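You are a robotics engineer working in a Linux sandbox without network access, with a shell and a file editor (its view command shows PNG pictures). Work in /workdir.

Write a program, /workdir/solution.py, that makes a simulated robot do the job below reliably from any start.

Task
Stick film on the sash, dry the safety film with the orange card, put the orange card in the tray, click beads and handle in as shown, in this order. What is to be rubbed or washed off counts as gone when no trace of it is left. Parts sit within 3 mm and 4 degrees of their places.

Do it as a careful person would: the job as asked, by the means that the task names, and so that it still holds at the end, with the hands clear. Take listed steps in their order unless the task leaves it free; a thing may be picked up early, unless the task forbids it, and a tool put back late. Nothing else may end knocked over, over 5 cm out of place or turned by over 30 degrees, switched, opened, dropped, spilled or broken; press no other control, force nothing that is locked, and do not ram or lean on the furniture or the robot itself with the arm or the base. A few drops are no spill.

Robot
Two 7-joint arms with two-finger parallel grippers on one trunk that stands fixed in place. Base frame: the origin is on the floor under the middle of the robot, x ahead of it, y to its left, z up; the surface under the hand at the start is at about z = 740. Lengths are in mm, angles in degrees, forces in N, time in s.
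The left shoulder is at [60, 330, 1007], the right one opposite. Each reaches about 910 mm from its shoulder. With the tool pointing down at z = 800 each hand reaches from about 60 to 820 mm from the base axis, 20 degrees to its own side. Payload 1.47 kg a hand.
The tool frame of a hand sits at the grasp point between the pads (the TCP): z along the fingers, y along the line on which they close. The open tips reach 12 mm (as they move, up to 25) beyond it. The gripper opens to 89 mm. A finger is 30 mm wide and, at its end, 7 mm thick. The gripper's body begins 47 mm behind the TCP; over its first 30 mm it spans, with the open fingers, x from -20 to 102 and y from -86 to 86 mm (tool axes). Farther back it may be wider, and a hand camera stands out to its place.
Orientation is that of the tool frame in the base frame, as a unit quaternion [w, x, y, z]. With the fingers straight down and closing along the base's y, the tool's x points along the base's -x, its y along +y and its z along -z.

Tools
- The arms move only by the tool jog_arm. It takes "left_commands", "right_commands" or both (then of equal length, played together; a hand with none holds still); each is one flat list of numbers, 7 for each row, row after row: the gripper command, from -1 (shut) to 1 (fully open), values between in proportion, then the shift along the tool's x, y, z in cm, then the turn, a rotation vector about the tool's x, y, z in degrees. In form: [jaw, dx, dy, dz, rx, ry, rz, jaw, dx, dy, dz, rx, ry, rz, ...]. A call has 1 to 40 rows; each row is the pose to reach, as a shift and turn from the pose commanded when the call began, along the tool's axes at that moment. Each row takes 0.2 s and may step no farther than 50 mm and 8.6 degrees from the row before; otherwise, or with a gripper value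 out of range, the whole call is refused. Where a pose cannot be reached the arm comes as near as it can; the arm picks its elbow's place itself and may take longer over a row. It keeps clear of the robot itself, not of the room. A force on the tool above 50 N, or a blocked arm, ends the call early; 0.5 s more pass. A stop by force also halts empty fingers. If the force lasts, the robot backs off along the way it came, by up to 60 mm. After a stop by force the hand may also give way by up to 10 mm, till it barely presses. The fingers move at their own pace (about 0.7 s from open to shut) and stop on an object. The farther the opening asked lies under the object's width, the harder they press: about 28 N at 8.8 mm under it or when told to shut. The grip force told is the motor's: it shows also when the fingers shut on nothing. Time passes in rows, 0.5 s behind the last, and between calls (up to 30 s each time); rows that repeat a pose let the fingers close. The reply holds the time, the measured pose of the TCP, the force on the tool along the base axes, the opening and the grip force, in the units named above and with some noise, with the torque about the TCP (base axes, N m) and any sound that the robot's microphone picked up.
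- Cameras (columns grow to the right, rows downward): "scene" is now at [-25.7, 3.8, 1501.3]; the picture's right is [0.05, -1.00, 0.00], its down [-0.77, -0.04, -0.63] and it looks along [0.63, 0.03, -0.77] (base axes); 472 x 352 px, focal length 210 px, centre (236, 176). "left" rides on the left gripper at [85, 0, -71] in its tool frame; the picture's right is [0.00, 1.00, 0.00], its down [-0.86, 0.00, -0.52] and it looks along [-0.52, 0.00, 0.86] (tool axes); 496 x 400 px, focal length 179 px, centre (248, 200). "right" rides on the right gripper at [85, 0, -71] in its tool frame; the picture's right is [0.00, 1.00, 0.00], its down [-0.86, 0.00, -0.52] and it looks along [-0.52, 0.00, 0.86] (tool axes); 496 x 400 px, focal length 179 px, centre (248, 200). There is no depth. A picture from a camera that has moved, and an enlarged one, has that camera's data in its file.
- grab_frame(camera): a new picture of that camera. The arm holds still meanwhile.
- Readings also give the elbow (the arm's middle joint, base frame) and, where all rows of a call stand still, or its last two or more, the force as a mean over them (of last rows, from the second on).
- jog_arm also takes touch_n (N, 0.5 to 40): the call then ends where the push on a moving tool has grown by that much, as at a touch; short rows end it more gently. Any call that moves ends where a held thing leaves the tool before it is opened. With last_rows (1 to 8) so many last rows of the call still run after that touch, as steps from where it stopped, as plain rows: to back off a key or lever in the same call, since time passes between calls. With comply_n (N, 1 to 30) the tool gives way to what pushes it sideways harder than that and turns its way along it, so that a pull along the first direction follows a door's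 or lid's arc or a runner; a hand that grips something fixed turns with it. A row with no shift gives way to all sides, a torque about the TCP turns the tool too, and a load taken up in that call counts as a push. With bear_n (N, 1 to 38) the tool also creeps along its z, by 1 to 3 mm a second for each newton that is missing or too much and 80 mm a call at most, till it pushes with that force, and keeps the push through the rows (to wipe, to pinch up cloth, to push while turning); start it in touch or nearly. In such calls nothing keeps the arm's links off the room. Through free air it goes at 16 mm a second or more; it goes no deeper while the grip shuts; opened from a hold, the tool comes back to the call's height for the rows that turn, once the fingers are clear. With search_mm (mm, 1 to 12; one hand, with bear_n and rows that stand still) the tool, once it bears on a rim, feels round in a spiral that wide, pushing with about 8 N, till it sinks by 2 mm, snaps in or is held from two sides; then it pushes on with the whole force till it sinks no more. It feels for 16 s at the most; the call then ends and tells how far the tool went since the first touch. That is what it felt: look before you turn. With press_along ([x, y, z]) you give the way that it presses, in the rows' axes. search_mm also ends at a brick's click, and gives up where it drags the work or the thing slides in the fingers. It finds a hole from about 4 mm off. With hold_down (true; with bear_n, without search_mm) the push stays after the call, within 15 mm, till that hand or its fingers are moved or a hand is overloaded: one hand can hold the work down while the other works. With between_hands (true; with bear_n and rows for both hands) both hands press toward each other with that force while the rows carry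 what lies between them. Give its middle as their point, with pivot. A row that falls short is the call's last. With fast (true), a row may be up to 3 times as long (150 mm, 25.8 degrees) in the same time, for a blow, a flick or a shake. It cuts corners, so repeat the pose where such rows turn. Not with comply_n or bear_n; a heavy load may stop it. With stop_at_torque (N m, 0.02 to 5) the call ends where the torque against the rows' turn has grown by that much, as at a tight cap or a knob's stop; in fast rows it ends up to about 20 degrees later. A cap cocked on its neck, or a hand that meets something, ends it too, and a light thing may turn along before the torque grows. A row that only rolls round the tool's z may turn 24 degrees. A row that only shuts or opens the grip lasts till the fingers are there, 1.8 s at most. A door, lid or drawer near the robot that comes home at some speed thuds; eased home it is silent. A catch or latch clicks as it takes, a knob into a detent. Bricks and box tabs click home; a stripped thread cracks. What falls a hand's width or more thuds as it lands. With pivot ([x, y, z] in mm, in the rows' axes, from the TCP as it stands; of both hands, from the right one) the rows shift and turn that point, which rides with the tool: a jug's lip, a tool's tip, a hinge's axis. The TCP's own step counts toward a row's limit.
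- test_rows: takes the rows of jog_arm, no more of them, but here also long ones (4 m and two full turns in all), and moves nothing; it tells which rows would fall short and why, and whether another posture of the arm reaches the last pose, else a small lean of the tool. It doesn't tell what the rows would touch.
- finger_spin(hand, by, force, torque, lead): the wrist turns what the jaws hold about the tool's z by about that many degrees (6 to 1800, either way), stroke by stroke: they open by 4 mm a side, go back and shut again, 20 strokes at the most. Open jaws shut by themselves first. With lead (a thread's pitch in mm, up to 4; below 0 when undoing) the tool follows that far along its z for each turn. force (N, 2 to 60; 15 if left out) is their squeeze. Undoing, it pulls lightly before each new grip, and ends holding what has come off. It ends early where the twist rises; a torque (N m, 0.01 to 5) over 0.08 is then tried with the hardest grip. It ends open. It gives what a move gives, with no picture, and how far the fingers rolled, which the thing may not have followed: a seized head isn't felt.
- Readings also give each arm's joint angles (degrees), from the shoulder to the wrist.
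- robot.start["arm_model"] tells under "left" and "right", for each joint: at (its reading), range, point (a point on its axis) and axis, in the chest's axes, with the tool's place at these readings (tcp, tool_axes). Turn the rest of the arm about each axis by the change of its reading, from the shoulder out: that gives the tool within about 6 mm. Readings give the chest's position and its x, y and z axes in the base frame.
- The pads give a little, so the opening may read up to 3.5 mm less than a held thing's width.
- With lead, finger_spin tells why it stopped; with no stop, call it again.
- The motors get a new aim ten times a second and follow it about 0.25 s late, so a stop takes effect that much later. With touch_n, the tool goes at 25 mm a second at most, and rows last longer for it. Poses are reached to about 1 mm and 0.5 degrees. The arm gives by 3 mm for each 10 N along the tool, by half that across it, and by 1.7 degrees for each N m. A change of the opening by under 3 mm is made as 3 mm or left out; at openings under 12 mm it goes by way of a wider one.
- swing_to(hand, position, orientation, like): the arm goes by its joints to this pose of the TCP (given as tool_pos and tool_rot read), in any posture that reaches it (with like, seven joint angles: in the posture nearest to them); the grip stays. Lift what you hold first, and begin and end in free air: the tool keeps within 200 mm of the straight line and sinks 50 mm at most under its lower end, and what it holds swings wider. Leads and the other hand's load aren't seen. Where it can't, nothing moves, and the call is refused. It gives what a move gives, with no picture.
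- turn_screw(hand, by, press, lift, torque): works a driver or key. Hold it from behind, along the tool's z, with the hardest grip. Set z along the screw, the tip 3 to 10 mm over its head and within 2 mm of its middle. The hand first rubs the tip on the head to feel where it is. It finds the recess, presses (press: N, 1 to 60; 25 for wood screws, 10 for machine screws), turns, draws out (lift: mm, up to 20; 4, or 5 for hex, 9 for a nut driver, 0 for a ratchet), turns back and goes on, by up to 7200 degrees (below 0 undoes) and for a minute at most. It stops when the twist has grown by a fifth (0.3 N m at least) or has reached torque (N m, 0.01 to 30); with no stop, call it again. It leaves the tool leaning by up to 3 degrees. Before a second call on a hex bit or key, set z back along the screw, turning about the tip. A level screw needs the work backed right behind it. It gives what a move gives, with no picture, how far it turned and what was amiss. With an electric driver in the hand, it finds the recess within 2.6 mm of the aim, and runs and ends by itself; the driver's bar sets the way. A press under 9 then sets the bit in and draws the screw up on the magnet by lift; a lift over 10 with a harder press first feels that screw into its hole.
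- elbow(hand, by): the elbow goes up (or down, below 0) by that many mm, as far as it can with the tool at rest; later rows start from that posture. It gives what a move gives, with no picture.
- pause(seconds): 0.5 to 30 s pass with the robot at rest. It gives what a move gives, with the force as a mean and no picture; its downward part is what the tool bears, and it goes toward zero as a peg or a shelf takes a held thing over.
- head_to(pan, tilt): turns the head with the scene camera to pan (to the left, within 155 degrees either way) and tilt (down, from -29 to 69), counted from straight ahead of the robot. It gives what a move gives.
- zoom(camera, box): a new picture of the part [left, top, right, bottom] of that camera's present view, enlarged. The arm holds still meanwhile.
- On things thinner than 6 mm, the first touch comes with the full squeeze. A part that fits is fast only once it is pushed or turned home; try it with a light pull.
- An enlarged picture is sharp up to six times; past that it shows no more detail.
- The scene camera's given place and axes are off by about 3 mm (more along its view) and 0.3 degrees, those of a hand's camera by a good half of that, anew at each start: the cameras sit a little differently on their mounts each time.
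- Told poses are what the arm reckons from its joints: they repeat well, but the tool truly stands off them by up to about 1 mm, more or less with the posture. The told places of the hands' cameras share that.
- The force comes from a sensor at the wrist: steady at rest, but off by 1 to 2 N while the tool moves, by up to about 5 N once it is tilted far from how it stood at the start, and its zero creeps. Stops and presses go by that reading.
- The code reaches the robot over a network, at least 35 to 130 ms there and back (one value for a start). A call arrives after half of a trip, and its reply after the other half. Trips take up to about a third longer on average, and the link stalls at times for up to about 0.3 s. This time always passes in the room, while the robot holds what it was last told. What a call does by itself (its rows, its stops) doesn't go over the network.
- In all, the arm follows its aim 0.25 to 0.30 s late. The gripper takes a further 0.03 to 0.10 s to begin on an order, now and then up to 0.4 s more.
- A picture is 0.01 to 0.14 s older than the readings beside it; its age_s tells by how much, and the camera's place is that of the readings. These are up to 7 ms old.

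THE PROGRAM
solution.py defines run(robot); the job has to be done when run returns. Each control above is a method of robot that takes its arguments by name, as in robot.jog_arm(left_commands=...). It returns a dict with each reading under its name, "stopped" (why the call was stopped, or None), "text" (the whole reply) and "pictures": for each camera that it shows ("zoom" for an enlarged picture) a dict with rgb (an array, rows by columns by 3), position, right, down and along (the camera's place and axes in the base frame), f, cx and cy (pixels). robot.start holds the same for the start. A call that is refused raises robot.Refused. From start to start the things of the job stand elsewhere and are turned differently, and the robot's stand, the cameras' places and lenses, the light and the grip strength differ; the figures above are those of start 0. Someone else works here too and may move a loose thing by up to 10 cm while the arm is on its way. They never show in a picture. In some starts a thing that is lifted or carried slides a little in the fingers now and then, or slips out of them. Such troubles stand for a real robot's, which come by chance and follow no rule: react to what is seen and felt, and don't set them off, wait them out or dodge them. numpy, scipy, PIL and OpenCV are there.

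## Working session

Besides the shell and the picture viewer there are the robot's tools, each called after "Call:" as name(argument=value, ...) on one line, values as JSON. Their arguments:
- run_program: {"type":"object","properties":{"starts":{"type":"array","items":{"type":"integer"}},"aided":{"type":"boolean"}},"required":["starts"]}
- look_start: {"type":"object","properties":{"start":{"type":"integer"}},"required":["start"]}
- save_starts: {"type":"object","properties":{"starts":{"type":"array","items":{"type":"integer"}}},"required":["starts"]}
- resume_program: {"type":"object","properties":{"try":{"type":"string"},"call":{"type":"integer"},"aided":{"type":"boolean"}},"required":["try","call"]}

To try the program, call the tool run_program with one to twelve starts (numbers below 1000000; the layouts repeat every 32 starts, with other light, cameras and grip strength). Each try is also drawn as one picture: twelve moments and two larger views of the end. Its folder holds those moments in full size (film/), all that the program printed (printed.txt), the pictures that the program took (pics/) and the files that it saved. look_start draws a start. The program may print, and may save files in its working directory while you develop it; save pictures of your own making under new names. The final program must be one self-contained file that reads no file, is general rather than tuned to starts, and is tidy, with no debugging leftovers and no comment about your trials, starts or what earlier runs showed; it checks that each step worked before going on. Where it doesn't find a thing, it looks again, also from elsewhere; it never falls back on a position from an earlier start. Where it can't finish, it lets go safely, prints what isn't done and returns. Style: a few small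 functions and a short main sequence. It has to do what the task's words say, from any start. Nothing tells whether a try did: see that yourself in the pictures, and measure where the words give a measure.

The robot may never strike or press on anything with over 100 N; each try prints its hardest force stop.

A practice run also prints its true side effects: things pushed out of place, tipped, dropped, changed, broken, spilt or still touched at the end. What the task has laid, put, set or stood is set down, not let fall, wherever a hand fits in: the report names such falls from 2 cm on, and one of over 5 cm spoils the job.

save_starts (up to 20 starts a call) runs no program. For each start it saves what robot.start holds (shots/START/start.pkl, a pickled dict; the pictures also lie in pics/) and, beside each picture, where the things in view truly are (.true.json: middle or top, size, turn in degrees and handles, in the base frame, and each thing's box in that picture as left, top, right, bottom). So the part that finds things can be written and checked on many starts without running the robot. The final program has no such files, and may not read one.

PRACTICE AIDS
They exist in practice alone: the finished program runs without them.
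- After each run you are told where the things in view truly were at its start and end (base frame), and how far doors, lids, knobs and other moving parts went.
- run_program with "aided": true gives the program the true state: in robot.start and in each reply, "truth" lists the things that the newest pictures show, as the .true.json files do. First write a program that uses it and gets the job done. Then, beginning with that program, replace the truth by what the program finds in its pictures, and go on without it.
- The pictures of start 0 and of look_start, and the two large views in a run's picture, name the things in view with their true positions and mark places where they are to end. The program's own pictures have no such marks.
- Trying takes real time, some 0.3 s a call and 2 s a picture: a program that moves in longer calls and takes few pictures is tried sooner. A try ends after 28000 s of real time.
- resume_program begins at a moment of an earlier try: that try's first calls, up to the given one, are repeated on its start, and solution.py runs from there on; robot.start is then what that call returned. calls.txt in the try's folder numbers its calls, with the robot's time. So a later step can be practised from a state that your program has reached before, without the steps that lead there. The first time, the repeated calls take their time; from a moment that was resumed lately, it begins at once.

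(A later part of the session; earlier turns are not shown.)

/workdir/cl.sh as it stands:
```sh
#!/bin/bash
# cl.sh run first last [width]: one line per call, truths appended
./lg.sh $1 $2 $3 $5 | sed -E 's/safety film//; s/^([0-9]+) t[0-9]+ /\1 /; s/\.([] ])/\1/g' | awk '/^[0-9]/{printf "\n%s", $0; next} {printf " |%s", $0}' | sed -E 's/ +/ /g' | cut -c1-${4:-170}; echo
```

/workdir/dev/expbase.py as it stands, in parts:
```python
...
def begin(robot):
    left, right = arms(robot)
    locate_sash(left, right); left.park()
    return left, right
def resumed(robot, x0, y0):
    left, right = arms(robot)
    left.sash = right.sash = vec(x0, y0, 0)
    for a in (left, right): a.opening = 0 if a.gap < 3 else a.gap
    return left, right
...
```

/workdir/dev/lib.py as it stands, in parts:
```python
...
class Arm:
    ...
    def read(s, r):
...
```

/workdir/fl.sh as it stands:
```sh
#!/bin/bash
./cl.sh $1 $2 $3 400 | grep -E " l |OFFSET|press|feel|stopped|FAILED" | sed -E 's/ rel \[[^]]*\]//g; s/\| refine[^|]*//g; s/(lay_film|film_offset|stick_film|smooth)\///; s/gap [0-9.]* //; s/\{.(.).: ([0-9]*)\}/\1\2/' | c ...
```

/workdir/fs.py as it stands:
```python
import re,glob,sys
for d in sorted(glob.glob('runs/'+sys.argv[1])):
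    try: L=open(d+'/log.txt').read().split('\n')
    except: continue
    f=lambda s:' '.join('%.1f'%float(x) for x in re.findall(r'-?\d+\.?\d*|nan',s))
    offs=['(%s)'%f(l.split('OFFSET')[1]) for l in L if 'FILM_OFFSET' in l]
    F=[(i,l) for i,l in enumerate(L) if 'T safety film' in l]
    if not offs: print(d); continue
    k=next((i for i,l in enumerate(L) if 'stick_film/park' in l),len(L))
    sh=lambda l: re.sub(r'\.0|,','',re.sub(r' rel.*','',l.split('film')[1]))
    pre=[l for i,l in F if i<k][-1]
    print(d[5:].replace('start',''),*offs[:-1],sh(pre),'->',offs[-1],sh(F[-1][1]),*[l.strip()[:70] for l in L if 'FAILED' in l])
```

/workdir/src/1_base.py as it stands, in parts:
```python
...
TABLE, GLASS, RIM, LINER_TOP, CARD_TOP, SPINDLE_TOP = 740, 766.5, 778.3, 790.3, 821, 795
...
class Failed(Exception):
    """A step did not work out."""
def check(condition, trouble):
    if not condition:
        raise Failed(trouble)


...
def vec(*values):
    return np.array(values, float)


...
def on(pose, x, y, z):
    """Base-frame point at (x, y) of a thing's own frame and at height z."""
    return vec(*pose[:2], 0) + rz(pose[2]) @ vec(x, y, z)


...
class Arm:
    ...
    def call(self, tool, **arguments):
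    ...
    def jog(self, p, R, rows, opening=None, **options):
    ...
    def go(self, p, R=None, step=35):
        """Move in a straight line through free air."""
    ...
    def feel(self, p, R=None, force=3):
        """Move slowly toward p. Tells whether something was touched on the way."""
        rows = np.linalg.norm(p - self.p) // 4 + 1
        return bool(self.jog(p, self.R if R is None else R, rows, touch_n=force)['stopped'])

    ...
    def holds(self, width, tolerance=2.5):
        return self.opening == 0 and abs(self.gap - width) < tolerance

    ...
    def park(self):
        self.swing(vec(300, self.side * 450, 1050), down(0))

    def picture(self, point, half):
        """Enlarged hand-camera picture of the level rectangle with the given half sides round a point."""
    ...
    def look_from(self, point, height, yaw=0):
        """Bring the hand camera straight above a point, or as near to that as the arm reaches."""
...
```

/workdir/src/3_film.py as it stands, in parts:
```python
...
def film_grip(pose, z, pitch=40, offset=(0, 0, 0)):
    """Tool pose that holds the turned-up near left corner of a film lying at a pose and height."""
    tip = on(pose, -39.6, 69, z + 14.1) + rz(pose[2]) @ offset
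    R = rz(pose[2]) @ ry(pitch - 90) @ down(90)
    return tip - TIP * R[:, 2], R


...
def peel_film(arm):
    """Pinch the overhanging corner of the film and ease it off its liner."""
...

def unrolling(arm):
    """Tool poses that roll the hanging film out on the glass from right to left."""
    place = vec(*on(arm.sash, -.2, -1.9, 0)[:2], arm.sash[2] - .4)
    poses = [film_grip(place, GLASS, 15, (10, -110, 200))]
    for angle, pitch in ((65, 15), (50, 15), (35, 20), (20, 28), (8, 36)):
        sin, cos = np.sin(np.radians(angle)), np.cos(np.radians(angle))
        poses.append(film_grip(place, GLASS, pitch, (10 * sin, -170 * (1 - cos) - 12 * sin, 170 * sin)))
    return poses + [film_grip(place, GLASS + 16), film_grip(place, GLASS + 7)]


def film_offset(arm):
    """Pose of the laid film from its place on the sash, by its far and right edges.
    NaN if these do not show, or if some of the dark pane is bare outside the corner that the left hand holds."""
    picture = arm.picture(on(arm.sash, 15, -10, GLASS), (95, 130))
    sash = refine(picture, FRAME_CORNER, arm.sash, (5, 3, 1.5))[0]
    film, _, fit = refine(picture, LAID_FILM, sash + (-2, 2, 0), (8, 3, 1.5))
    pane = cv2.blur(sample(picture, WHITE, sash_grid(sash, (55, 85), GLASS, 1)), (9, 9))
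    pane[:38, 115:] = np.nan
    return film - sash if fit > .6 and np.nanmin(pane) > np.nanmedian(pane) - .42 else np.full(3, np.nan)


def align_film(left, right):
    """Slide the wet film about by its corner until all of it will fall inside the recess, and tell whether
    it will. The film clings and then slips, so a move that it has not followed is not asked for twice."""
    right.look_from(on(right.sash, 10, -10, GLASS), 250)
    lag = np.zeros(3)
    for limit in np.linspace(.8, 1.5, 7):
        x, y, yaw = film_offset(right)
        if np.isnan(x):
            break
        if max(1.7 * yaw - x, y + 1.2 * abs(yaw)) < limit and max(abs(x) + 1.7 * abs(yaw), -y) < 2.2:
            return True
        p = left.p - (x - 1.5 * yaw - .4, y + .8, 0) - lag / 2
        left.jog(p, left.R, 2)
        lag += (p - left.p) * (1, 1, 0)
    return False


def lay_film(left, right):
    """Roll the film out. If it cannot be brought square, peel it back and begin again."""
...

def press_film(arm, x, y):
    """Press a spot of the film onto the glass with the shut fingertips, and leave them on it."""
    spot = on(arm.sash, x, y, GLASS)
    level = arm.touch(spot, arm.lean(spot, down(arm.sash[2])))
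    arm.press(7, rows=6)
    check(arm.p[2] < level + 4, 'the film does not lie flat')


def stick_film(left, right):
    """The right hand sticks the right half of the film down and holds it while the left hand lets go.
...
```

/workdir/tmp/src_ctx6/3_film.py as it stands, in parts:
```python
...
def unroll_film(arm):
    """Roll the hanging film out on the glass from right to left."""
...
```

```bash
cd /workdir; python3 fs.py '061*'; python3 fs.py '059*'; cat exp.sh build.sh; cat dev/*.py | head -120
```

```text
061_104 (-0.8 -1.2 -0.6)  (639 -101 768) -90 3 (766 770) -> (-0.5 -0.9 -0.4)  (639 -100 767) -90 0 (766 767)
061_108 (0.5 -2.2 0.5) (1.5 -1.1 -0.1)  (592 -49 768) -90 5 (766 770) -> (2.2 0.9 -0.0)  (592 -48 767) -90 0 (766 768)
061_109 (1.2 -1.6 0.1)  (641 -151 768) -90 3 (766 769) -> (1.4 -0.6 -0.3)  (641 -150 767) -90 0 (766 767)
061_110 (0.5 -1.4 -0.6)  (590 -101 768) -91 3 (766 769) -> (0.5 -1.2 -0.6)  (590 -101 767) -91 0 (766 767)
061_111 (0.2 -0.6 -0.9)  (640 -150 768) -91 2 (766 769) -> (0.3 -0.3 -0.8)  (640 -150 767) -91 0 (766 767)
061_32 (-0.3 -1.5 -0.3)  (590 -101 768) -90 2 (766 769) -> (0.0 -0.9 -0.2)  (590 -101 767) -90 0 (766 767)
061_36 (0.4 -0.6 -0.4)  (590 -50 768) -90 2 (766 769) -> (0.7 -0.1 -0.4)  (590 -50 767) -90 0 (766 767)
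061_37 (-0.5 1.0 -0.4) (-0.4 1.0 -0.4) (-0.3 0.9 -0.4) (-0.1 0.8 -0.4) (-0.1 0.7 -0.4)  (541 -50 769) -91 5 (766 771) -> (0.7 0.6 -0.8)  (541 -49 767) -91 0 (766 767)
061_38 (1.1 1.0 1.9) (1.2 0.9 1.6) (1.5 0.9 1.3) (1.5 0.9 1.3) (1.5 0.9 1.3) (1.5 0.8 1.4) (1.7 -1.7 1.0) (0.8 1.0 0.5) (0.9 1.0 0.4) (0.8 1.0 0.5) (0.8 0.9 0.6) (0.9 1.0 0.6) (0.8 0.9 0.6)  (600 -67 953) -174 89 (899 1008) -> (0.9 1.0 0.6)  (600 -67 953) -174 89 (899 1008) FAILED the film slipped out of the fingers
061_39 (-0.6 -1.5 -0.3)  (539 -101 769) -90 4 (766 771) -> (-0.4 -1.0 -0.2)  (539 -101 767) -90 0 (766 767)
061_40 (-0.2 -0.6 -0.2)  (640 -100 768) -90 2 (766 769) -> (-0.1 -0.1 -0.1)  (640 -100 767) -90 0 (766 767)
061_41 (0.3 -0.1 0.4)  (640 1 768) -90 5 (766 770) -> (1.1 0.7 -0.1)  (640 1 767) -90 0 (766 767)
059_104 (0.8 -1.5 -0.3) (-0.2 -0.5 -0.2)  (602 -99 801) -88 24 (766 836) -> (0.1 0.3 -0.0)  (602 -99 801) -88 24 (766 836)
059_105 (0.0 -1.1 -0.8) (-0.1 -1.2 -0.7) (-0.1 -1.2 -0.7)  (639 -1 767) -91 0 (766 767) -> (0.0 -1.1 -0.9)  (639 -1 767) -91 0 (766 767)
059_106 (-0.0 -1.4 -0.5)  (589 -151 767) -91 0 (766 767) -> (-0.1 -1.1 -0.6)  (589 -151 767) -91 0 (766 767)
059_107 (0.3 -1.6 -0.4) (0.3 -1.7 -0.3) (0.4 -1.6 -0.3)  (540 -101 767) -91 1 (766 768) -> (0.5 -1.4 -0.6)  (540 -101 767) -91 1 (766 768)
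059_108 (1.4 0.3 -0.6) (0.2 -0.8 -0.4)  (552 -49 801) -89 24 (766 836) -> (0.1 0.4 -0.0)  (552 -49 801) -89 24 (766 836)
059_109 (0.5 -0.4 -0.8) (-1.4 -1.1 -0.8) (-1.3 -0.8 -0.8) (-1.3 -0.8 -0.8)  (602 -149 802) -89 25 (766 837) -> (-0.1 0.6 -0.1)  (602 -149 802) -89 25 (766 837)
059_110 (0.2 -0.5 -0.8) (-0.9 -0.5 -0.9)  (552 -99 800) -88 25 (766 834) -> (0.1 0.4 -0.0)  (552 -99 800) -88 25 (766 834)
059_111 (2.2 0.6 0.5) (2.0 0.6 0.6) (1.7 0.3 0.7) (1.6 0.0 0.9) (1.7 -0.4 0.9) (1.7 -0.4 0.9) (1.7 -0.5 0.9) (1.7 -0.5 0.9) (1.7 -0.4 0.9) (2.0 -0.8 0.0) (1.1 -0.6 0.1)  (638 -151 768) -90 0 (766 769) -> (-1.7 -0.6 -0.0)  (638 -151 768) -90 0 (766 769)
059_32 (0.1 -4.7 -0.1) (-0.1 -1.4 0.1)  (552 -95 802) -90 18 (766 837) -> (-0.1 0.5 -0.1)  (552 -95 802) -90 18 (766 837)
059_33 (-0.2 -1.4 -0.6)  (589 -101 767) -91 0 (766 767) -> (-0.3 -1.3 -0.6)  (589 -101 767) -91 0 (766 767)
059_34 (-0.3 -1.1 -0.4)  (589 -1 767) -91 1 (766 768) -> (0.1 -0.8 -0.8)  (589 -1 767) -91 1 (766 768)
059_35 (0.1 -1.6 -0.2) (0.1 -1.4 -0.1)  (540 -151 767) -90 0 (766 768) -> (0.3 -1.4 -0.5)  (540 -151 767) -90 0 (766 768)
#!/bin/bash
cd /workdir; cat src/*.py dev/expbase.py - dev/hook.py > solution.py; python3 -m py_compile solution.py
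#!/bin/bash
# build.sh            -> final program;   build.sh "film card beads" -> development build with log
cd /workdir
cat src/*.py > solution.py
if [ -n "$1" ]; then echo "STAGES='$1'" >> solution.py; cat dev/expbase.py >> solution.py; echo >> solution.py; cat dev/hook.py >> solution.py; fi
python3 -m pyflakes solution.py 2>/dev/null || python3 -m py_compile solution.py
G={(66, -44, -25, 118): [('safety film', [644.0, 210.0, 790.0], -90.0, 0), ('orange card', [463.0, 135.0, 785.0], -90.0, 5), ('tray', [512.0, 312.0, 744.0], -102.0, None), ('long bead', [778.0, -457.0, 745.0], -91.0, 90), ('short bead', [423.0, -88.0, 745.0], -173.0, 90), ('long bead', [735.0, -358.0, 745.0], -88.0, 90), ('short bead', [438.0, -338.0, 745.0], 168.0, 90), ('sash handle', [617.0, -383.0, 749.0], 42.0, 0)], (77, -41, -42, 120): [('safety film', [644.0, 210.0, 790.0], -90.0, 0), ('orange card', [463.0, 135.0, 785.0], -90.0, 5), ('tray', [458.0, 302.0, 744.0], -87.0, None), ('long bead', [491.0, -311.0, 745.0], -4.0, 90), ('short bead', [538.0, -455.0, 745.0], -3.0, 90), ('long bead', [738.0, -444.0, 750.0], -94.0, 0), ('short bead', [439.0, -118.0, 745.0], -1.0, 90), ('sash handle', [788.0, -418.0, 749.0], 104.0, 0)], (-63, -20, 34, 105): [('safety film', [644.0, 310.0, 790.0], -90.0, 0), ('orange card', [463.0, 235.0, 785.0], -90.0, 5), ('tray', [513.0, 432.0, 744.0], -101.0, None), ('long bead', [665.0, -368.0, 745.0], -114.0, 90), ('short bead', [452.0, -220.0, 745.0], 71.0, 90), ('long bead', [767.0, -136.0, 745.0], -106.0, 90), ('short bead', [428.0, -57.0, 745.0], -170.0, 90), ('sash handle', [483.0, -343.0, 749.0], -128.0, 0)], (68, -35, -27, 117): [('safety film', [594.0, 160.0, 790.0], -90.0, 0), ('orange card', [413.0, 85.0, 785.0], -90.0, 5), ('tray', [434.0, 233.0, 744.0], -89.0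, None), ('long bead', [592.0, -570.0, 745.0], 17.0, 90), ('short bead', [380.0, -224.0, 745.0], 164.0, 90), ('long bead', [678.0, -411.0, 745.0], 67.0, 90), ('short bead', [590.0, -411.0, 745.0], 8.0, 90), ('sash handle', [497.0, -393.0, 749.0], -44.0, 0)], (60, -44, -42, 128): [('safety film', [644.0, 260.0, 790.0], -90.0, 0), ('orange card', [463.0, 185.0, 785.0], -90.0, 5), ('tray', [508.0, 372.0, 744.0], -115.0, None), ('long bead', [442.0, -283.0, 745.0], 100.0, 90), ('short bead', [421.0, -56.0, 745.0], 6.0, 90), ('long bead', [756.0, -291.0, 745.0], 71.0, 90), ('short bead', [577.0, -354.0, 745.0], 85.0, 90), ('sash handle', [598.0, -428.0, 749.0], -153.0, 0)], (84, -39, -46, 117): [('safety film', [594.0, 260.0, 790.0], -90.0, 0), ('orange card', [413.0, 185.0, 785.0], -90.0, 5), ('tray', [455.0, 372.0, 744.0], -56.0, None), ('long bead', [481.0, -505.0, 745.0], -166.0, 90), ('short bead', [396.0, -396.0, 745.0], 137.0, 90), ('long bead', [758.0, -382.0, 745.0], -26.0, 90), ('short bead', [533.0, -356.0, 745.0], 79.0, 90), ('sash handle', [625.0, -327.0, 749.0], -94.0, 0)], (52, -31, -28, 119): [('safety film', [644.0, 310.0, 790.0], -90.0, 0), ('orange card', [463.0, 235.0, 785.0], -90.0, 5), ('tray', [524.0, 433.0, 744.0], -84.0, None), ('long bead', [557.0, -244.0, 745.0], 159.0, 90), ('short bead', [626.0, -430.0, 745.0], 71.0, 90), ('long bead', [698.0, -353.0, 745.0], -170.0, 90), ('short bead', [759.0, -135.0, 745.0], 174.0, 90), ('sash handle', [437.0, 2.0, 749.0], -76.0, 0)], (64, -31, -24, 114): [('safety film', [594.0, 210.0, 790.0], -90.0, 0), ('orange card', [413.0, 135.0, 785.0], -90.0, 5), ('tray', [410.0, 277.0, 744.0], -96.0, None), ('long bead', [643.0, -398.0, 745.0], 114.0, 90), ('short bead', [472.0, -369.0, 745.0], 89.0, 90), ('long bead',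 [486.0, -530.0, 745.0], 65.0, 90), ('short bead', [588.0, -273.0, 745.0], -93.0, 90), ('sash handle', [787.0, -368.0, 749.0], 175.0, 0)], (68, -37, -27, 121): [('safety film', [694.0, 210.0, 790.0], -90.0, 0), ('orange card', [513.0, 135.0, 785.0], -90.0, 5), ('tray', [546.0, 328.0, 744.0], -84.0, None), ('long bead', [562.0, -286.0, 745.0], 0.0, 90), ('short bead', [687.0, -490.0, 745.0], 42.0, 90), ('long bead', [818.0, -237.0, 745.0], -82.0, 90), ('short bead', [509.0, -393.0, 745.0], -65.0, 90), ('sash handle', [864.0, -429.0, 749.0], 79.0, 0)], (50, -28, -32, 121): [('safety film', [694.0, 310.0, 790.0], -90.0, 0), ('orange card', [513.0, 235.0, 785.0], -90.0, 5), ('tray', [521.0, 414.0, 744.0], -102.0, None), ('long bead', [560.0, -447.0, 745.0], -78.0, 90), ('short bead', [799.0, -334.0, 745.0], -170.0, 90), ('long bead', [674.0, -205.0, 745.0], -175.0, 90), ('short bead', [705.0, -311.0, 745.0], -143.0, 90), ('sash handle', [479.0, -224.0, 749.0], -102.0, 0)], (37, -15, -12, 117): [('safety film', [644.0, 160.0, 790.0], -90.0, 0), ('orange card', [463.0, 85.0, 785.0], -90.0, 5), ('tray', [461.0, 249.0, 744.0], -81.0, None), ('long bead', [508.0, -594.0, 745.0], -180.0, 90), ('short bead', [706.0, -483.0, 745.0], -129.0, 90), ('long bead', [490.0, -348.0, 745.0], 176.0, 90), ('short bead', [437.0, -444.0, 745.0], 58.0, 90), ('sash handle', [525.0, -453.0, 749.0], 84.0, 0)], (68, -42, -26, 116): [('safety film', [594.0, 210.0, 790.0], -90.0, 0), ('orange card', [413.0, 135.0, 785.0], -90.0, 5), ('tray', [453.0, 336.0, 744.0], -99.0, None), ('long bead', [530.0, -475.0, 745.0], 113.0, 90), ('short bead', [481.0, -305.0, 745.0], 79.0, 90), ('long bead', [625.0, -448.0, 745.0], 91.0, 90), ('short bead', [709.0, -316.0, 745.0], 2.0, 90), ('sash handle', [410.0, -413.0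, 749.0], 10.0, 0)], (-63, -40, 41, 123): [('safety film', [644.0, 260.0, 790.0], -90.0, 0), ('orange card', [463.0, 185.0, 785.0], -90.0, 5), ('tray', [481.0, 383.0, 744.0], -68.0, None), ('long bead', [562.0, -332.0, 745.0], -170.0, 90), ('short bead', [532.0, -257.0, 745.0], 103.0, 90), ('long bead', [793.0, -402.0, 745.0], -11.0, 90), ('short bead', [444.0, -158.0, 745.0], 180.0, 90), ('sash handle', [624.0, -424.0, 749.0], -171.0, 0)], (42, -22, -8, 114): [('safety film', [694.0, 160.0, 790.0], -90.0, 0), ('orange card', [513.0, 85.0, 785.0], -90.0, 5), ('tray', [557.0, 251.0, 744.0], -72.0, None), ('long bead', [723.0, -474.0, 750.0], -93.0, 0), ('short bead', [579.0, -467.0, 745.0], 177.0, 90), ('long bead', [821.0, -228.0, 745.0], 75.0, 90), ('short bead', [491.0, -496.0, 745.0], 106.0, 90), ('sash handle', [647.0, -413.0, 749.0], -119.0, 0)], (76, -38, -45, 126): [('safety film', [644.0, 210.0, 790.0], -90.0, 0), ('orange card', [463.0, 135.0, 785.0], -90.0, 5), ('tray', [512.0, 303.0, 744.0], -71.0, None), ('long bead', [523.0, -483.0, 745.0], 153.0, 90), ('short bead', [721.0, -379.0, 745.0], 139.0, 90), ('long bead', [810.0, -322.0, 745.0], -85.0, 90), ('short bead', [441.0, -155.0, 745.0], -4.0, 90), ('sash handle', [512.0, -385.0, 749.0], -180.0, 0)], (52, -20, -15, 112): [('safety film', [694.0, 160.0, 790.0], -90.0, 0), ('orange card', [513.0, 85.0, 785.0], -90.0, 5), ('tray', [552.0, 271.0, 744.0], -64.0, None), ('long bead', [533.0, -589.0, 745.0], -143.0, 90), ('short bead', [481.0, -401.0, 745.0], 155.0, 90), ('long bead', [641.0, -377.0, 745.0], 154.0, 90), ('short bead', [768.0, -576.0, 745.0], -152.0, 90), ('sash handle', [654.0, -474.0, 749.0], -160.0, 0)]}
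CH={'arm_model': {'left': {'at': [66.45, -43.99, -24.83, 117.72, -17.43, 102.98, -135.96], 'range': [[-175.0, 175.0], [-116.0, 118.0], [-175.0, 175.0], [-3.0, 181.0], [-175.0, 175.0], [-95.0, 178.0], [-175.0, 175.0]], 'point': [[60.0, 330.0, 0.0], [60.0, 330.0, 0.0], [-21.3, 516.6, 210.8], [12.6, 493.9, 243.9], [256.8, 290.0, 392.5], [256.8, 290.0, 392.5], [311.4, 237.3, 295.4]], 'axis': [[0.0, 0.0, -1.0], [0.9167, 0.3995, 0.0], [0.2775, -0.6367, -0.7194], [0.7114, 0.6395, -0.2916], [-0.7007, 0.6776, -0.2234], [0.6951, 0.7189, 0.0003], [0.0007, -0.0011, 1.0]], 'slides': [False, False, False, False, False, False, False], 'tcp': [311.3, 237.5, 145.6], 'tool_axes': [[-1.0, 0.0, 0.0007], [0.0, 1.0, 0.0011], [-0.0007, 0.0011, -1.0]]}, 'right': {'at': [52.87, -9.54, -23.19, 113.94, -3.89, 74.78, -149.11], 'range': [[-175.0, 175.0], [-116.0, 118.0], [-175.0, 175.0], [-3.0, 181.0], [-175.0, 175.0], [-95.0, 178.0], [-175.0, 175.0]], 'point': [[60.0, -330.0, 0.0], [60.0, -330.0, 0.0], [30.7, -368.7, 288.9], [75.9, -343.3, 296.9], [379.4, -167.2, 282.2], [379.4, -167.2, 282.2], [444.6, -128.0, 185.3]], 'axis': [[0.0, 0.0, 1.0], [-0.7973, 0.6036, 0.0], [-0.1, -0.1321, 0.9862], [-0.4985, 0.8645, 0.0653], [0.8276, 0.4969, -0.261], [-0.5148, 0.8573, -0.0002], [0.0014, 0.0007, -1.0]], 'slides': [False, False, False, False, False, False, False], 'tcp': [444.9, -127.9, 35.5], 'tool_axes': [[-1.0, -0.0017, -0.0014], [-0.0017, 1.0, 0.0007], [0.0014, 0.0007, -1.0]]}}, 'chest position': [0.0, -0.0, 1006.9]}

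def arms(robot):
    if 'left' not in robot.start.get('pictures', {}):
        robot.start['pictures'] = {h: robot.grab_frame(camera=h)['pictures'][h] for h in ('left', 'right')}
    readings = dict(robot.start)
    return Arm(robot, 'left', readings), Arm(robot, 'right', readings)
def truth(arm, name):
    return [t for t in arm.readings.get('truth', []) if t['name'] == name]
def begin(robot):
    left, right = arms(robot)
    locate_sash(left, right); left.park()
    return left, right
def resumed(robot, x0, y0):
    left, right = arms(robot)
    left.sash = right.sash = vec(x0, y0, 0)
    for a in (left, right): a.opening = 0 if a.gap < 3 else a.gap
    return left, right
def sideview(right):
    right.rise()
    R = rz(90) @ ry(-35) @ down(0)
    right.go(on(right.sash, 20, -150, 900), R); right.go(on(right.sash, 20, -110, 835), R)
    right.picture(on(right.sash, 0, 50, GLASS), (80, 110))
    right.go(on(right.sash, 20, -150, 900), R)
def auto(robot):
    left, right = arms(robot)
    p = left.p
    return resumed(robot, round((p[0] + 58 - 40) / 50) * 50 + 40, round((p[1] - 67) / 50) * 50)

import sys, time
LOG = open('log.txt', 'w')
def log(*a): print(*a, file=LOG, flush=True)
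_call = Arm.call
LAST = set()
def call(self, tool, **kw):
    who = [f.name for f in __import__('traceback').extract_stack()[-6:-1] if f.name not in ('run', 'call', 'jog', 'attempt', '<module>', '_run_code', '_run_module_as_main', 'go_', 'w_', '<lambda>')]
    call.n += 1
    r = _call(self, tool, **kw)
    o = {k[0]: v for k, v in kw.items() if k in ('touch_n', 'bear_n', 'search_mm')}
    stop = (r['stopped'] or '')
    stop = 'TOUCH' if 'as much as was asked' in stop else stop[:200]
    log(call.n, 't%.0f' % self.readings['time_s'], self.hand[0], '/'.join(who), o or '', self.p.round(1), 'F', self.reading('contact_force').round().astype(int), 'gap', self.gap, 'q', self.reading('joint angles').round().astype(int), r.get('heard') or '', stop)
    for t in r.get('truth', []):
        if t['name'] in ('safety film', 'orange card', 'long bead', 'short bead', 'sash handle', 'tray'):
            key = (t['name'], tuple(t.get('centre', t.get('top'))), t['yaw'], t.get('tilt'), tuple(t.get('foot_top_z', ())))
            if key not in LAST:
                LAST.add(key); log('      T', *key, 'rel', (self.R.T @ (vec(*key[1]) - self.p)).round())
    return r
call.n = 0
Arm.call = call
_match = match
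def match(picture, shape, *a):
    r = _match(picture, shape, *a); log('      match %.2f' % r[0], r[1].round(1), shape.z); return r
_refine = refine
def refine(*a, **k):
    r = _refine(*a, **k); log('      refine', r[0].round(2), round(r[1], 4), round(r[2], 2)); return r
np.set_printoptions(suppress=True, linewidth=200)
_run = run
def run(robot):
    try: _run(robot)
    except Failed as e: print('GAVE UP', e)
def _wrap(n):
    g = globals(); f = g[n]
    def w_(*a, **k):
        r = f(*a, **k); log('      ' + n.upper(), None if r is None else np.round(r, 2)); return r
    g[n] = w_
for n in ('brightness', 'film_offset', 'wet_area', 'fallen_part', 'descend'): _wrap(n)
_Finit = Failed.__init__
def _fi(self, *a): _Finit(self, *a); log('      FAILED', *a)
Failed.__init__ = _fi

_go = Arm.go
def go_(self, p, R=None, step=35):
    R = self.R if R is None else R
    _go(self, p, R, step)
    e, a = np.linalg.norm(self.p - p), np.degrees(np.linalg.norm(cv2.Rodrigues(R.T @ self.R)[0]))
    if e > 4 or a > 2.5: log('      SHORT %.1f mm %.1f deg' % (e, a))
Arm.go = go_

class Chain:
    def __init__(s, start, hand):
        m = start['arm_model'][hand]
        s.at, s.range = np.radians(m['at']), np.radians(m['range'])
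        s.point = np.array(m['point']) + start['chest position']
        s.axis = np.array(m['axis']) / np.linalg.norm(m['axis'], axis=1)[:, None]
        s.tcp = np.array(m['tcp']) + start['chest position']
        s.R0 = Rot.from_matrix(np.array(m['tool_axes']).T).as_matrix()
    def fk(s, q):
        R, t = np.eye(3), np.zeros(3)
        P, A = np.zeros((7, 3)), np.zeros((7, 3))
        for i in range(7):
            P[i], A[i] = R @ s.point[i] + t, R @ s.axis[i]
            Ri = cv2.Rodrigues(s.axis[i] * (q[i] - s.at[i]))[0]
            t = t + R @ (s.point[i] - Ri @ s.point[i]); R = R @ Ri
        return R @ s.tcp + t, R @ s.R0, P, A
    def ik(s, p, R, q0, pref=None, n=60):
        q = np.radians(q0); lo, hi = s.range[:, 0] + .05, s.range[:, 1] - .05
        for k in range(n):
            pc, Rc, P, A = s.fk(q)
            e = np.r_[(p - pc) / 300, cv2.Rodrigues(R @ Rc.T)[0].ravel()]
            J = np.vstack([np.cross(A, pc - P).T / 300, A.T])
            Ji = J.T @ np.linalg.inv(J @ J.T + 1e-3 * np.eye(6))
            d = Ji @ e
            if pref is not None and k < n - 15:
                d += (np.eye(7) - Ji @ J) @ (np.radians(pref) - q) * .3
            elif np.abs(e).max() < 1e-3: break
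            q = np.clip(q + d * min(1, .4 / max(np.abs(d).max(), 1e-9)), lo, hi)
        return np.degrees(q), float(np.linalg.norm(e) * 300)

HOME = [20., 0., 0., 105., 0., 75., 0.]
def posture(ch, p, R, seeds=None, near=None):
    best = None
    for q1, q5, q7 in seeds or [(a, b, c) for a in (20,) for b in (0, 80, -80) for c in (-120, 0, 120)]:
        q0 = np.array([q1, 0, 0, 105, q5, 75, q7], float)
        pref = q0.copy(); pref[4] = 0; pref[6] = 0
        q, e = ch.ik(np.array(p, float), R, q0, pref)
        margin = np.min(np.minimum(q - np.degrees(ch.range[:, 0]), np.degrees(ch.range[:, 1]) - q))
        cost = e * 100 + np.abs(q[[1, 2, 4]]).sum() * .3 + max(0, 30 - margin) * 5
        if near is not None: cost += np.abs(q - near).sum() * .1
```

```bash
cd /workdir; sed -n 88,93p runs/061_start38/calls.txt | cut -c1-120; ./exp.sh <<'E'
def run(robot):
    left, right = resumed(robot, 590, 0)
    right.park()
    p0, R0 = left.p, left.R
    for k in range(1, 13):
        r = left.jog(p0 + (k * 1., -k * 5, k * 5), R0, 3, touch_n=3)
        left.call('pause', seconds=.5)
        left.picture(on(left.sash, 0, 0, GLASS), (80, 110))
E
```

```text
88 139.0 s jog_arm
89 139.0 s zoom
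90 140.1 s jog_arm
91 142.9 s swing_to
92 145.9 s jog_arm
93 148.9 s jog_arm
```

Call:
resume_program(try="061_start38", call=90, aided=true)

```text
start 38: the program ran to its end; ended at 171 s after 39 calls; force stops 0; side effects: sash film is still touched; picture: runs/062_start38/film.png
truly, at the start (base frame, mm): safety film middle [644.0, 310.0, 790.0], turned -90.0 degrees; orange card middle [463.0, 235.0, 785.0], turned -90.0 degrees; tray top [524.0, 433.0, 744.0], turned -84.0 degrees; long bead middle [557.0, -244.0, 745.0], turned 159.0 degrees; short bead middle [626.0, -430.0, 745.0], turned 71.0 degrees; long bead middle [698.0, -353.0, 745.0], turned -170.0 degrees; short bead middle [759.0, -135.0, 745.0], turned 174.0 degrees; sash handle middle [437.0, 2.0, 749.0], turned -76.0 degrees; small sash middle [590.0, 0.0, 773.0], turned -90.0 degrees; drip tray middle [524.0, 433.0, 751.0], turned -84.0 degrees
truly, at the end (base frame, mm): safety film middle [595.0, -30.0, 815.0], turned -91.0 degrees; orange card middle [463.0, 235.0, 785.0], turned -90.0 degrees; long bead middle [557.0, -244.0, 745.0], turned 159.0 degrees; short bead middle [626.0, -430.0, 745.0], turned 71.0 degrees; long bead middle [698.0, -353.0, 745.0], turned -170.0 degrees; short bead middle [759.0, -135.0, 745.0], turned 174.0 degrees; sash handle middle [437.0, 2.0, 749.0], turned -76.0 degrees; small sash middle [591.0, 0.0, 773.0], turned -90.0 degrees; sash leaflet middle [918.0, 7.0, 873.0], turned -91.0 degrees
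```

```bash
cd /workdir; ./fl.sh 062_start38 1 98
```

```text
2 l t3 [531.6 66.3 800.8] F [1 1 -3] TOUCH | T (591, 1, 783) -89 3 (766, 800)
3 l [531.6 66.3 801.4] F [-2 4 1] | T (591, 0, 784) -89 4 (766, 801)
4 l picture [531.6 66.3 801.4] F [-2 4 1] | T (591, 0, 784) -89 4 (766, 802)
5 l t3 [531.5 65.7 802.2] F [-1 1 0] TOUCH
6 l [531.5 66 801.5] F [-1 3 0] 
7 l picture [531.5 66 801.5] F [-1 3 0] 
8 l t3 [531.3 65.6 801.6] F [-1 2 1] TOUCH | T (590, 0, 784) -89 4 (766, 801)
9 l [531.3 65.5 801.8] F [-2 2 1] 
10 l picture [531.3 65.5 801.8] F [-2 2 1] 
11 l t3 [531.1 65.2 801.7] F [1 0 -2] TOUCH
12 l [531 65.2 802.1] F [-1 1 0] | T (590, 0, 784) -89 5 (766, 802)
13 l picture [531 65.2 802.1] F [-1 1 0] 
14 l t3 [531.4 64 802.6] F [-1 0 1] TOUCH | T (591, -1, 784) -89 7 (766, 802)
15 l [531.5 64.4 802.8] F [-1 0 1] | T (591, -1, 784) -89 5 (766, 802)
16 l picture [531.5 64.4 802.8] F [-1 0 1] 
17 l t3 [532.8 51.1 815.6] F [-4 0 0] TOUCH | T (592, -7, 791) -89 18 (766, 815)
18 l [532.8 51.2 815.6] F [-4 0 0] 
19 l picture [532.8 51.2 815.6] F [-4 0 0] 
20 l t3 [534.5 47.6 820] F [-1 0 0] TOUCH | T (593, -10, 793) -87 23 (766, 819)
21 l [535 47.8 821.1] F [-2 0 0] | T (594, -9, 793) -85 28 (766, 820)
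22 l picture [535 47.8 821.1] F [-2 0 0] 
23 l t3 [540.2 25.9 842.6] F [0 0 1] | T (593, -20, 804) -86 17 (766, 842)
24 l [540.2 26.1 842.5] F [0 0 0] | T (593, -20, 804) -86 16 (766, 842)
25 l picture [540.2 26.1 842.5] F [0 0 0] 
26 l t3 [541.4 21.3 847.9] F [0 0 1] | T (593, -23, 807) -87 14 (766, 847)
27 l [541.5 21.6 847.8] F [0 0 1] | T (593, -22, 807) -87 15 (766, 847)
28 l picture [541.5 21.6 847.8] F [0 0 1] 
29 l t3 [541.4 16.1 852.9] F [0 1 0] | T (593, -25, 809) -88 14 (766, 852)
30 l [541.5 16.1 852.8] F [0 0 0] | T (594, -25, 809) -88 13 (766, 852)
31 l picture [541.5 16.1 852.8] F [0 0 0] | T (595, -25, 809) -88 13 (766, 852)
32 l t3 [543.3 11.4 858.3] F [0 0 0] | T (596, -28, 812) -89 13 (766, 858)
33 l [543.3 11.6 858.1] F [0 0 0] 
34 l picture [543.3 11.6 858.1] F [0 0 0] 
35 l t3 [543.2 6.4 863.2] F [-1 1 0] | T (595, -30, 815) -91 17 (766, 863)
36 l [543.3 6.6 863.3] F [-1 1 0] 
37 l picture [543.3 6.6 863.3] F [-1 1 0] 
```

```bash
cd /workdir; ./exp.sh <<'E'
def run(robot):
    left, right = resumed(robot, 590, 0)
    right.park()
    poses = unrolling(left)
    p0, R0 = left.p, left.R
    for k in range(1, 9):
        left.go(*film_grip(left.sash, GLASS + 7, 40 - 2.5 * k, (k, -k * 14, k * 14)), step=4)
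        left.picture(on(left.sash, 0, 0, GLASS), (80, 110))
    p0, R0 = left.p, left.R
    for t in (.25, .5, .75, 1):
        left.go(p0 + t * (poses[0][0] - p0), poses[0][1], step=6)
        left.picture(on(left.sash, 0, 0, GLASS), (80, 110))
    lay_film(left, right)
    stick_film(left, right)
E
```

```text
(no output)
```

Call:
resume_program(try="061_start38", call=90, aided=true)

```text
start 38: the program ran to its end; ended at 242 s after 80 calls; force stops 0; side effects: none; picture: runs/063_start38/film.png
truly, at the start (base frame, mm): safety film middle [644.0, 310.0, 790.0], turned -90.0 degrees; orange card middle [463.0, 235.0, 785.0], turned -90.0 degrees; tray top [524.0, 433.0, 744.0], turned -84.0 degrees; long bead middle [557.0, -244.0, 745.0], turned 159.0 degrees; short bead middle [626.0, -430.0, 745.0], turned 71.0 degrees; long bead middle [698.0, -353.0, 745.0], turned -170.0 degrees; short bead middle [759.0, -135.0, 745.0], turned 174.0 degrees; sash handle middle [437.0, 2.0, 749.0], turned -76.0 degrees; small sash middle [590.0, 0.0, 773.0], turned -90.0 degrees; drip tray middle [524.0, 433.0, 751.0], turned -84.0 degrees
truly, at the end (base frame, mm): safety film middle [590.0, 2.0, 767.0], turned -90.0 degrees; orange card middle [463.0, 235.0, 785.0], turned -90.0 degrees; tray top [524.0, 433.0, 744.0], turned -84.0 degrees; long bead middle [557.0, -244.0, 745.0], turned 159.0 degrees; short bead middle [626.0, -430.0, 745.0], turned 71.0 degrees; long bead middle [698.0, -353.0, 745.0], turned -170.0 degrees; short bead middle [759.0, -135.0, 745.0], turned 174.0 degrees; sash handle middle [437.0, 2.0, 749.0], turned -76.0 degrees; drip tray middle [524.0, 433.0, 751.0], turned -84.0 degrees
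```

```bash
cd /workdir; ./fl.sh 063_start38 1 60
```

```text
2 l go [532.7 52.5 815.6] F [0 0 0] | T (592, -9, 791) -92 25 (766, 815)
3 l picture [532.7 52.5 815.6] F [0 0 0] | T (592, -9, 791) -91 25 (766, 815)
4 l go [532.5 41.3 830.3] F [0 0 0] | T (592, -14, 798) -93 62 (766, 829)
5 l picture [532.5 41.3 830.3] F [0 0 0] | T (592, -14, 798) -92 62 (766, 829)
6 l go [532.1 26.5 841.9] F [-3 0 0] | T (593, -21, 804) -107 87 (766, 841)
7 l picture [532.1 26.5 841.9] F [-3 0 0] | T (593, -21, 804) -106 87 (766, 841)
8 l go [534.7 13.3 855.5] F [0 0 0] | T (594, -27, 811) 120 99 (766, 855)
9 l picture [534.7 13.3 855.5] F [0 0 0] 
10 l go [533.8 -1.2 869.4] F [0 1 0] | T (595, -35, 817) -158 89 (766, 869)
11 l picture [533.8 -1.2 869.4] F [0 1 0] | T (595, -35, 817) -157 89 (766, 869)
12 l go [534.6 -15.2 881] F [0 0 0] | T (595, -42, 823) -144 87 (766, 880)
13 l picture [534.6 -15.2 881] F [0 0 0] | T (595, -42, 823) -143 87 (766, 880)
14 l go [535.4 -29.7 895.9] F [0 0 0] | T (596, -49, 831) -106 75 (766, 895)
15 l picture [535.4 -29.7 895.9] F [0 0 0] | T (596, -49, 831) -105 74 (766, 895)
16 l go [535.9 -42.7 907.4] F [0 0 0] | T (594, -60, 837) -105 68 (767, 907)
17 l picture [535.9 -42.7 907.4] F [0 0 0] 
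18 l go [535.7 -43.1 926.9] F [0 0 0] | T (601, -76, 865) -92 55 (804, 926)
19 l picture [535.7 -43.1 926.9] F [0 0 0] | T (601, -74, 865) -92 56 (803, 926)
20 l go [537.1 -42.3 947.7] F [0 0 0] | T (601, -70, 884) -93 60 (820, 947)
21 l picture [537.1 -42.3 947.7] F [0 0 0] 
22 l go [536.2 -42 966.4] F [0 0 0] | T (600, -70, 902) -94 60 (839, 966)
23 l picture [536.2 -42 966.4] F [0 0 0] | T (600, -69, 902) -94 60 (839, 966)
24 l go [536.5 -42.6 987.3] F [0 0 0] | T (600, -70, 923) -95 60 (859, 987)
25 l picture [536.5 -42.6 987.3] F [0 0 0] 
26 l go [537.5 -42.7 986.4] F [0 0 0] | T (600, -70, 921) -96 60 (857, 986)
27 l go [535.9 -41.7 941.1] F [0 0 0] | T (599, -69, 876) -96 60 (812, 940)
28 l go [534.6 -1.7 917.1] F [0 0 1] | T (597, -28, 852) -96 60 (787, 916)
29 l go [533 29.6 886.3] F [0 0 0] | T (593, -13, 826) -97 52 (766, 885)
30 l go [532.7 53.2 849.5] F [-1 0 0] | T (590, -7, 807) -95 36 (766, 848)
31 l go [532.7 63.8 818.6] F [-1 0 1] | T (590, -2, 792) -94 19 (766, 817)
32 l go [532.2 67.2 812.6] F [0 0 0] | T (589, 1, 789) -92 14 (766, 811)
33 l feel t2 [532.5 68.1 803.1] F [0 0 1] | T (590, 2, 784) -90 5 (766, 802)
36 r picture [531.4 -8.6 929.3] F [0 0 -1] | FILM_OFFSET [0.11 0.62 -0.14]
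40 r touch/feel t3 [635.7 -72.9 790.5] F [-1 0 0] TOUCH
41 r press_film/press b7 [635.4 -72.9 790.4] F [-2 -2 7] 
46 r touch/feel t3 [634.7 -34.5 790.6] F [0 0 0] TOUCH
47 r press_film/press b7 [635.2 -34.3 790.6] F [-3 -2 7] | T (590, 2, 784) -90 6 (766, 802)
48 l grip [532.2 67.9 803.2] F [0 0 1] | T (590, 2, 782) -90 6 (766, 797)
49 l go [493.6 68.2 835.4] F [0 0 0] | T (590, 2, 767) -90 0 (766, 767)
50 l rise/go [493.7 67.5 865.3] F [-1 0 0] 
51 l rise/go [493.7 67.6 940] F [0 0 0] 
52 l go [494.2 250.7 940.4] F [0 0 1] 
53 l park/swing [299.6 450 1050.3] F [0 0 0] 
58 r touch/feel t3 [634.4 72.9 790.8] F [-1 0 0] TOUCH
59 r press_film/press b7 [634.8 73.2 790.7] F [-3 -3 7] 
```

```bash
cd /workdir; python3 - <<'E'
s=open('src/3_film.py').read()
a=s.index('def unrolling'); b=s.index('def film_offset')
s=s[:a]+'''def unroll_film(arm, place):
    """Roll the hanging film out on the glass from right to left."""
    arm.go(*film_grip(place, GLASS, 15, (10, -110, 200)), step=15)
    for angle, pitch in ((65, 15), (50, 15), (35, 20), (20, 28), (8, 36)):
        sin, cos = np.sin(np.radians(angle)), np.cos(np.radians(angle))
        arm.go(*film_grip(place, GLASS, pitch, (10 * sin, -170 * (1 - cos) - 12 * sin, 170 * sin)), step=8)
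    arm.go(*film_grip(place, GLASS + 16), step=8)
    arm.feel(*film_grip(place, GLASS + 7), force=2)


'''+s[b:]
a=s.index('def align_film'); b=s.index('def press_film')
s=s[:a]+'''def align_film(left, right, offset):
    """Slide the wet film about by its corner until all of it will fall inside the recess, and tell whether
    it will. The film clings and then slips, so a move that it has not followed is not asked for twice."""
    lag = np.zeros(3)
    for limit in np.linspace(.8, 1.5, 7):
        x, y, yaw = offset
        if np.isnan(x):
            break
        if max(1.7 * yaw - x, y + 1.2 * abs(yaw)) < limit and max(abs(x) + 1.7 * abs(yaw), -y) < 2.2:
            return True
        p = left.p - (x - 1.5 * yaw - .4, y + .8, 0) - lag / 2
        left.jog(p, left.R, 2)
        lag += (p - left.p) * (1, 1, 0)
        offset = film_offset(right)
    return False


def lay_film(left, right):
    """Lay the film in the recess. If it cannot be brought square, peel it back steeply, so that
    the sash stays down, and lay it again with a better aim."""
    place = vec(*on(left.sash, -.2, -1.9, 0)[:2], left.sash[2] - .4)
    for _ in range(5):
        unroll_film(left, place)
        right.look_from(on(right.sash, 10, -10, GLASS), 250)
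        offset = film_offset(right)
        if align_film(left, right, offset):
            return
        right.park()
        left.go(*film_grip(place, GLASS + 7, 20, (8, -112, 112)), step=4)
        check(left.holds(1, .85), 'the film slipped out of the fingers')
        place -= np.clip(np.nan_to_num(offset + (0, 1, 0)), -2, 2) * (.5, .8, 0)
    raise Failed('the film will not lie square in the recess')


'''+s[b:]
open('src/3_film.py','w').write(s)
E
./exp.sh <<'E'
_af = align_film
def align_film(left, right, offset):
    align_film.n += 1
    if align_film.n == 1:
        left.call('pause', seconds=10)
        return False
    return _af(left, right, offset)
align_film.n = 0
def run(robot):
    left, right = begin(robot)
    peel_film(left); lay_film(left, right); stick_film(left, right)
E
```

```text
(no output)
```

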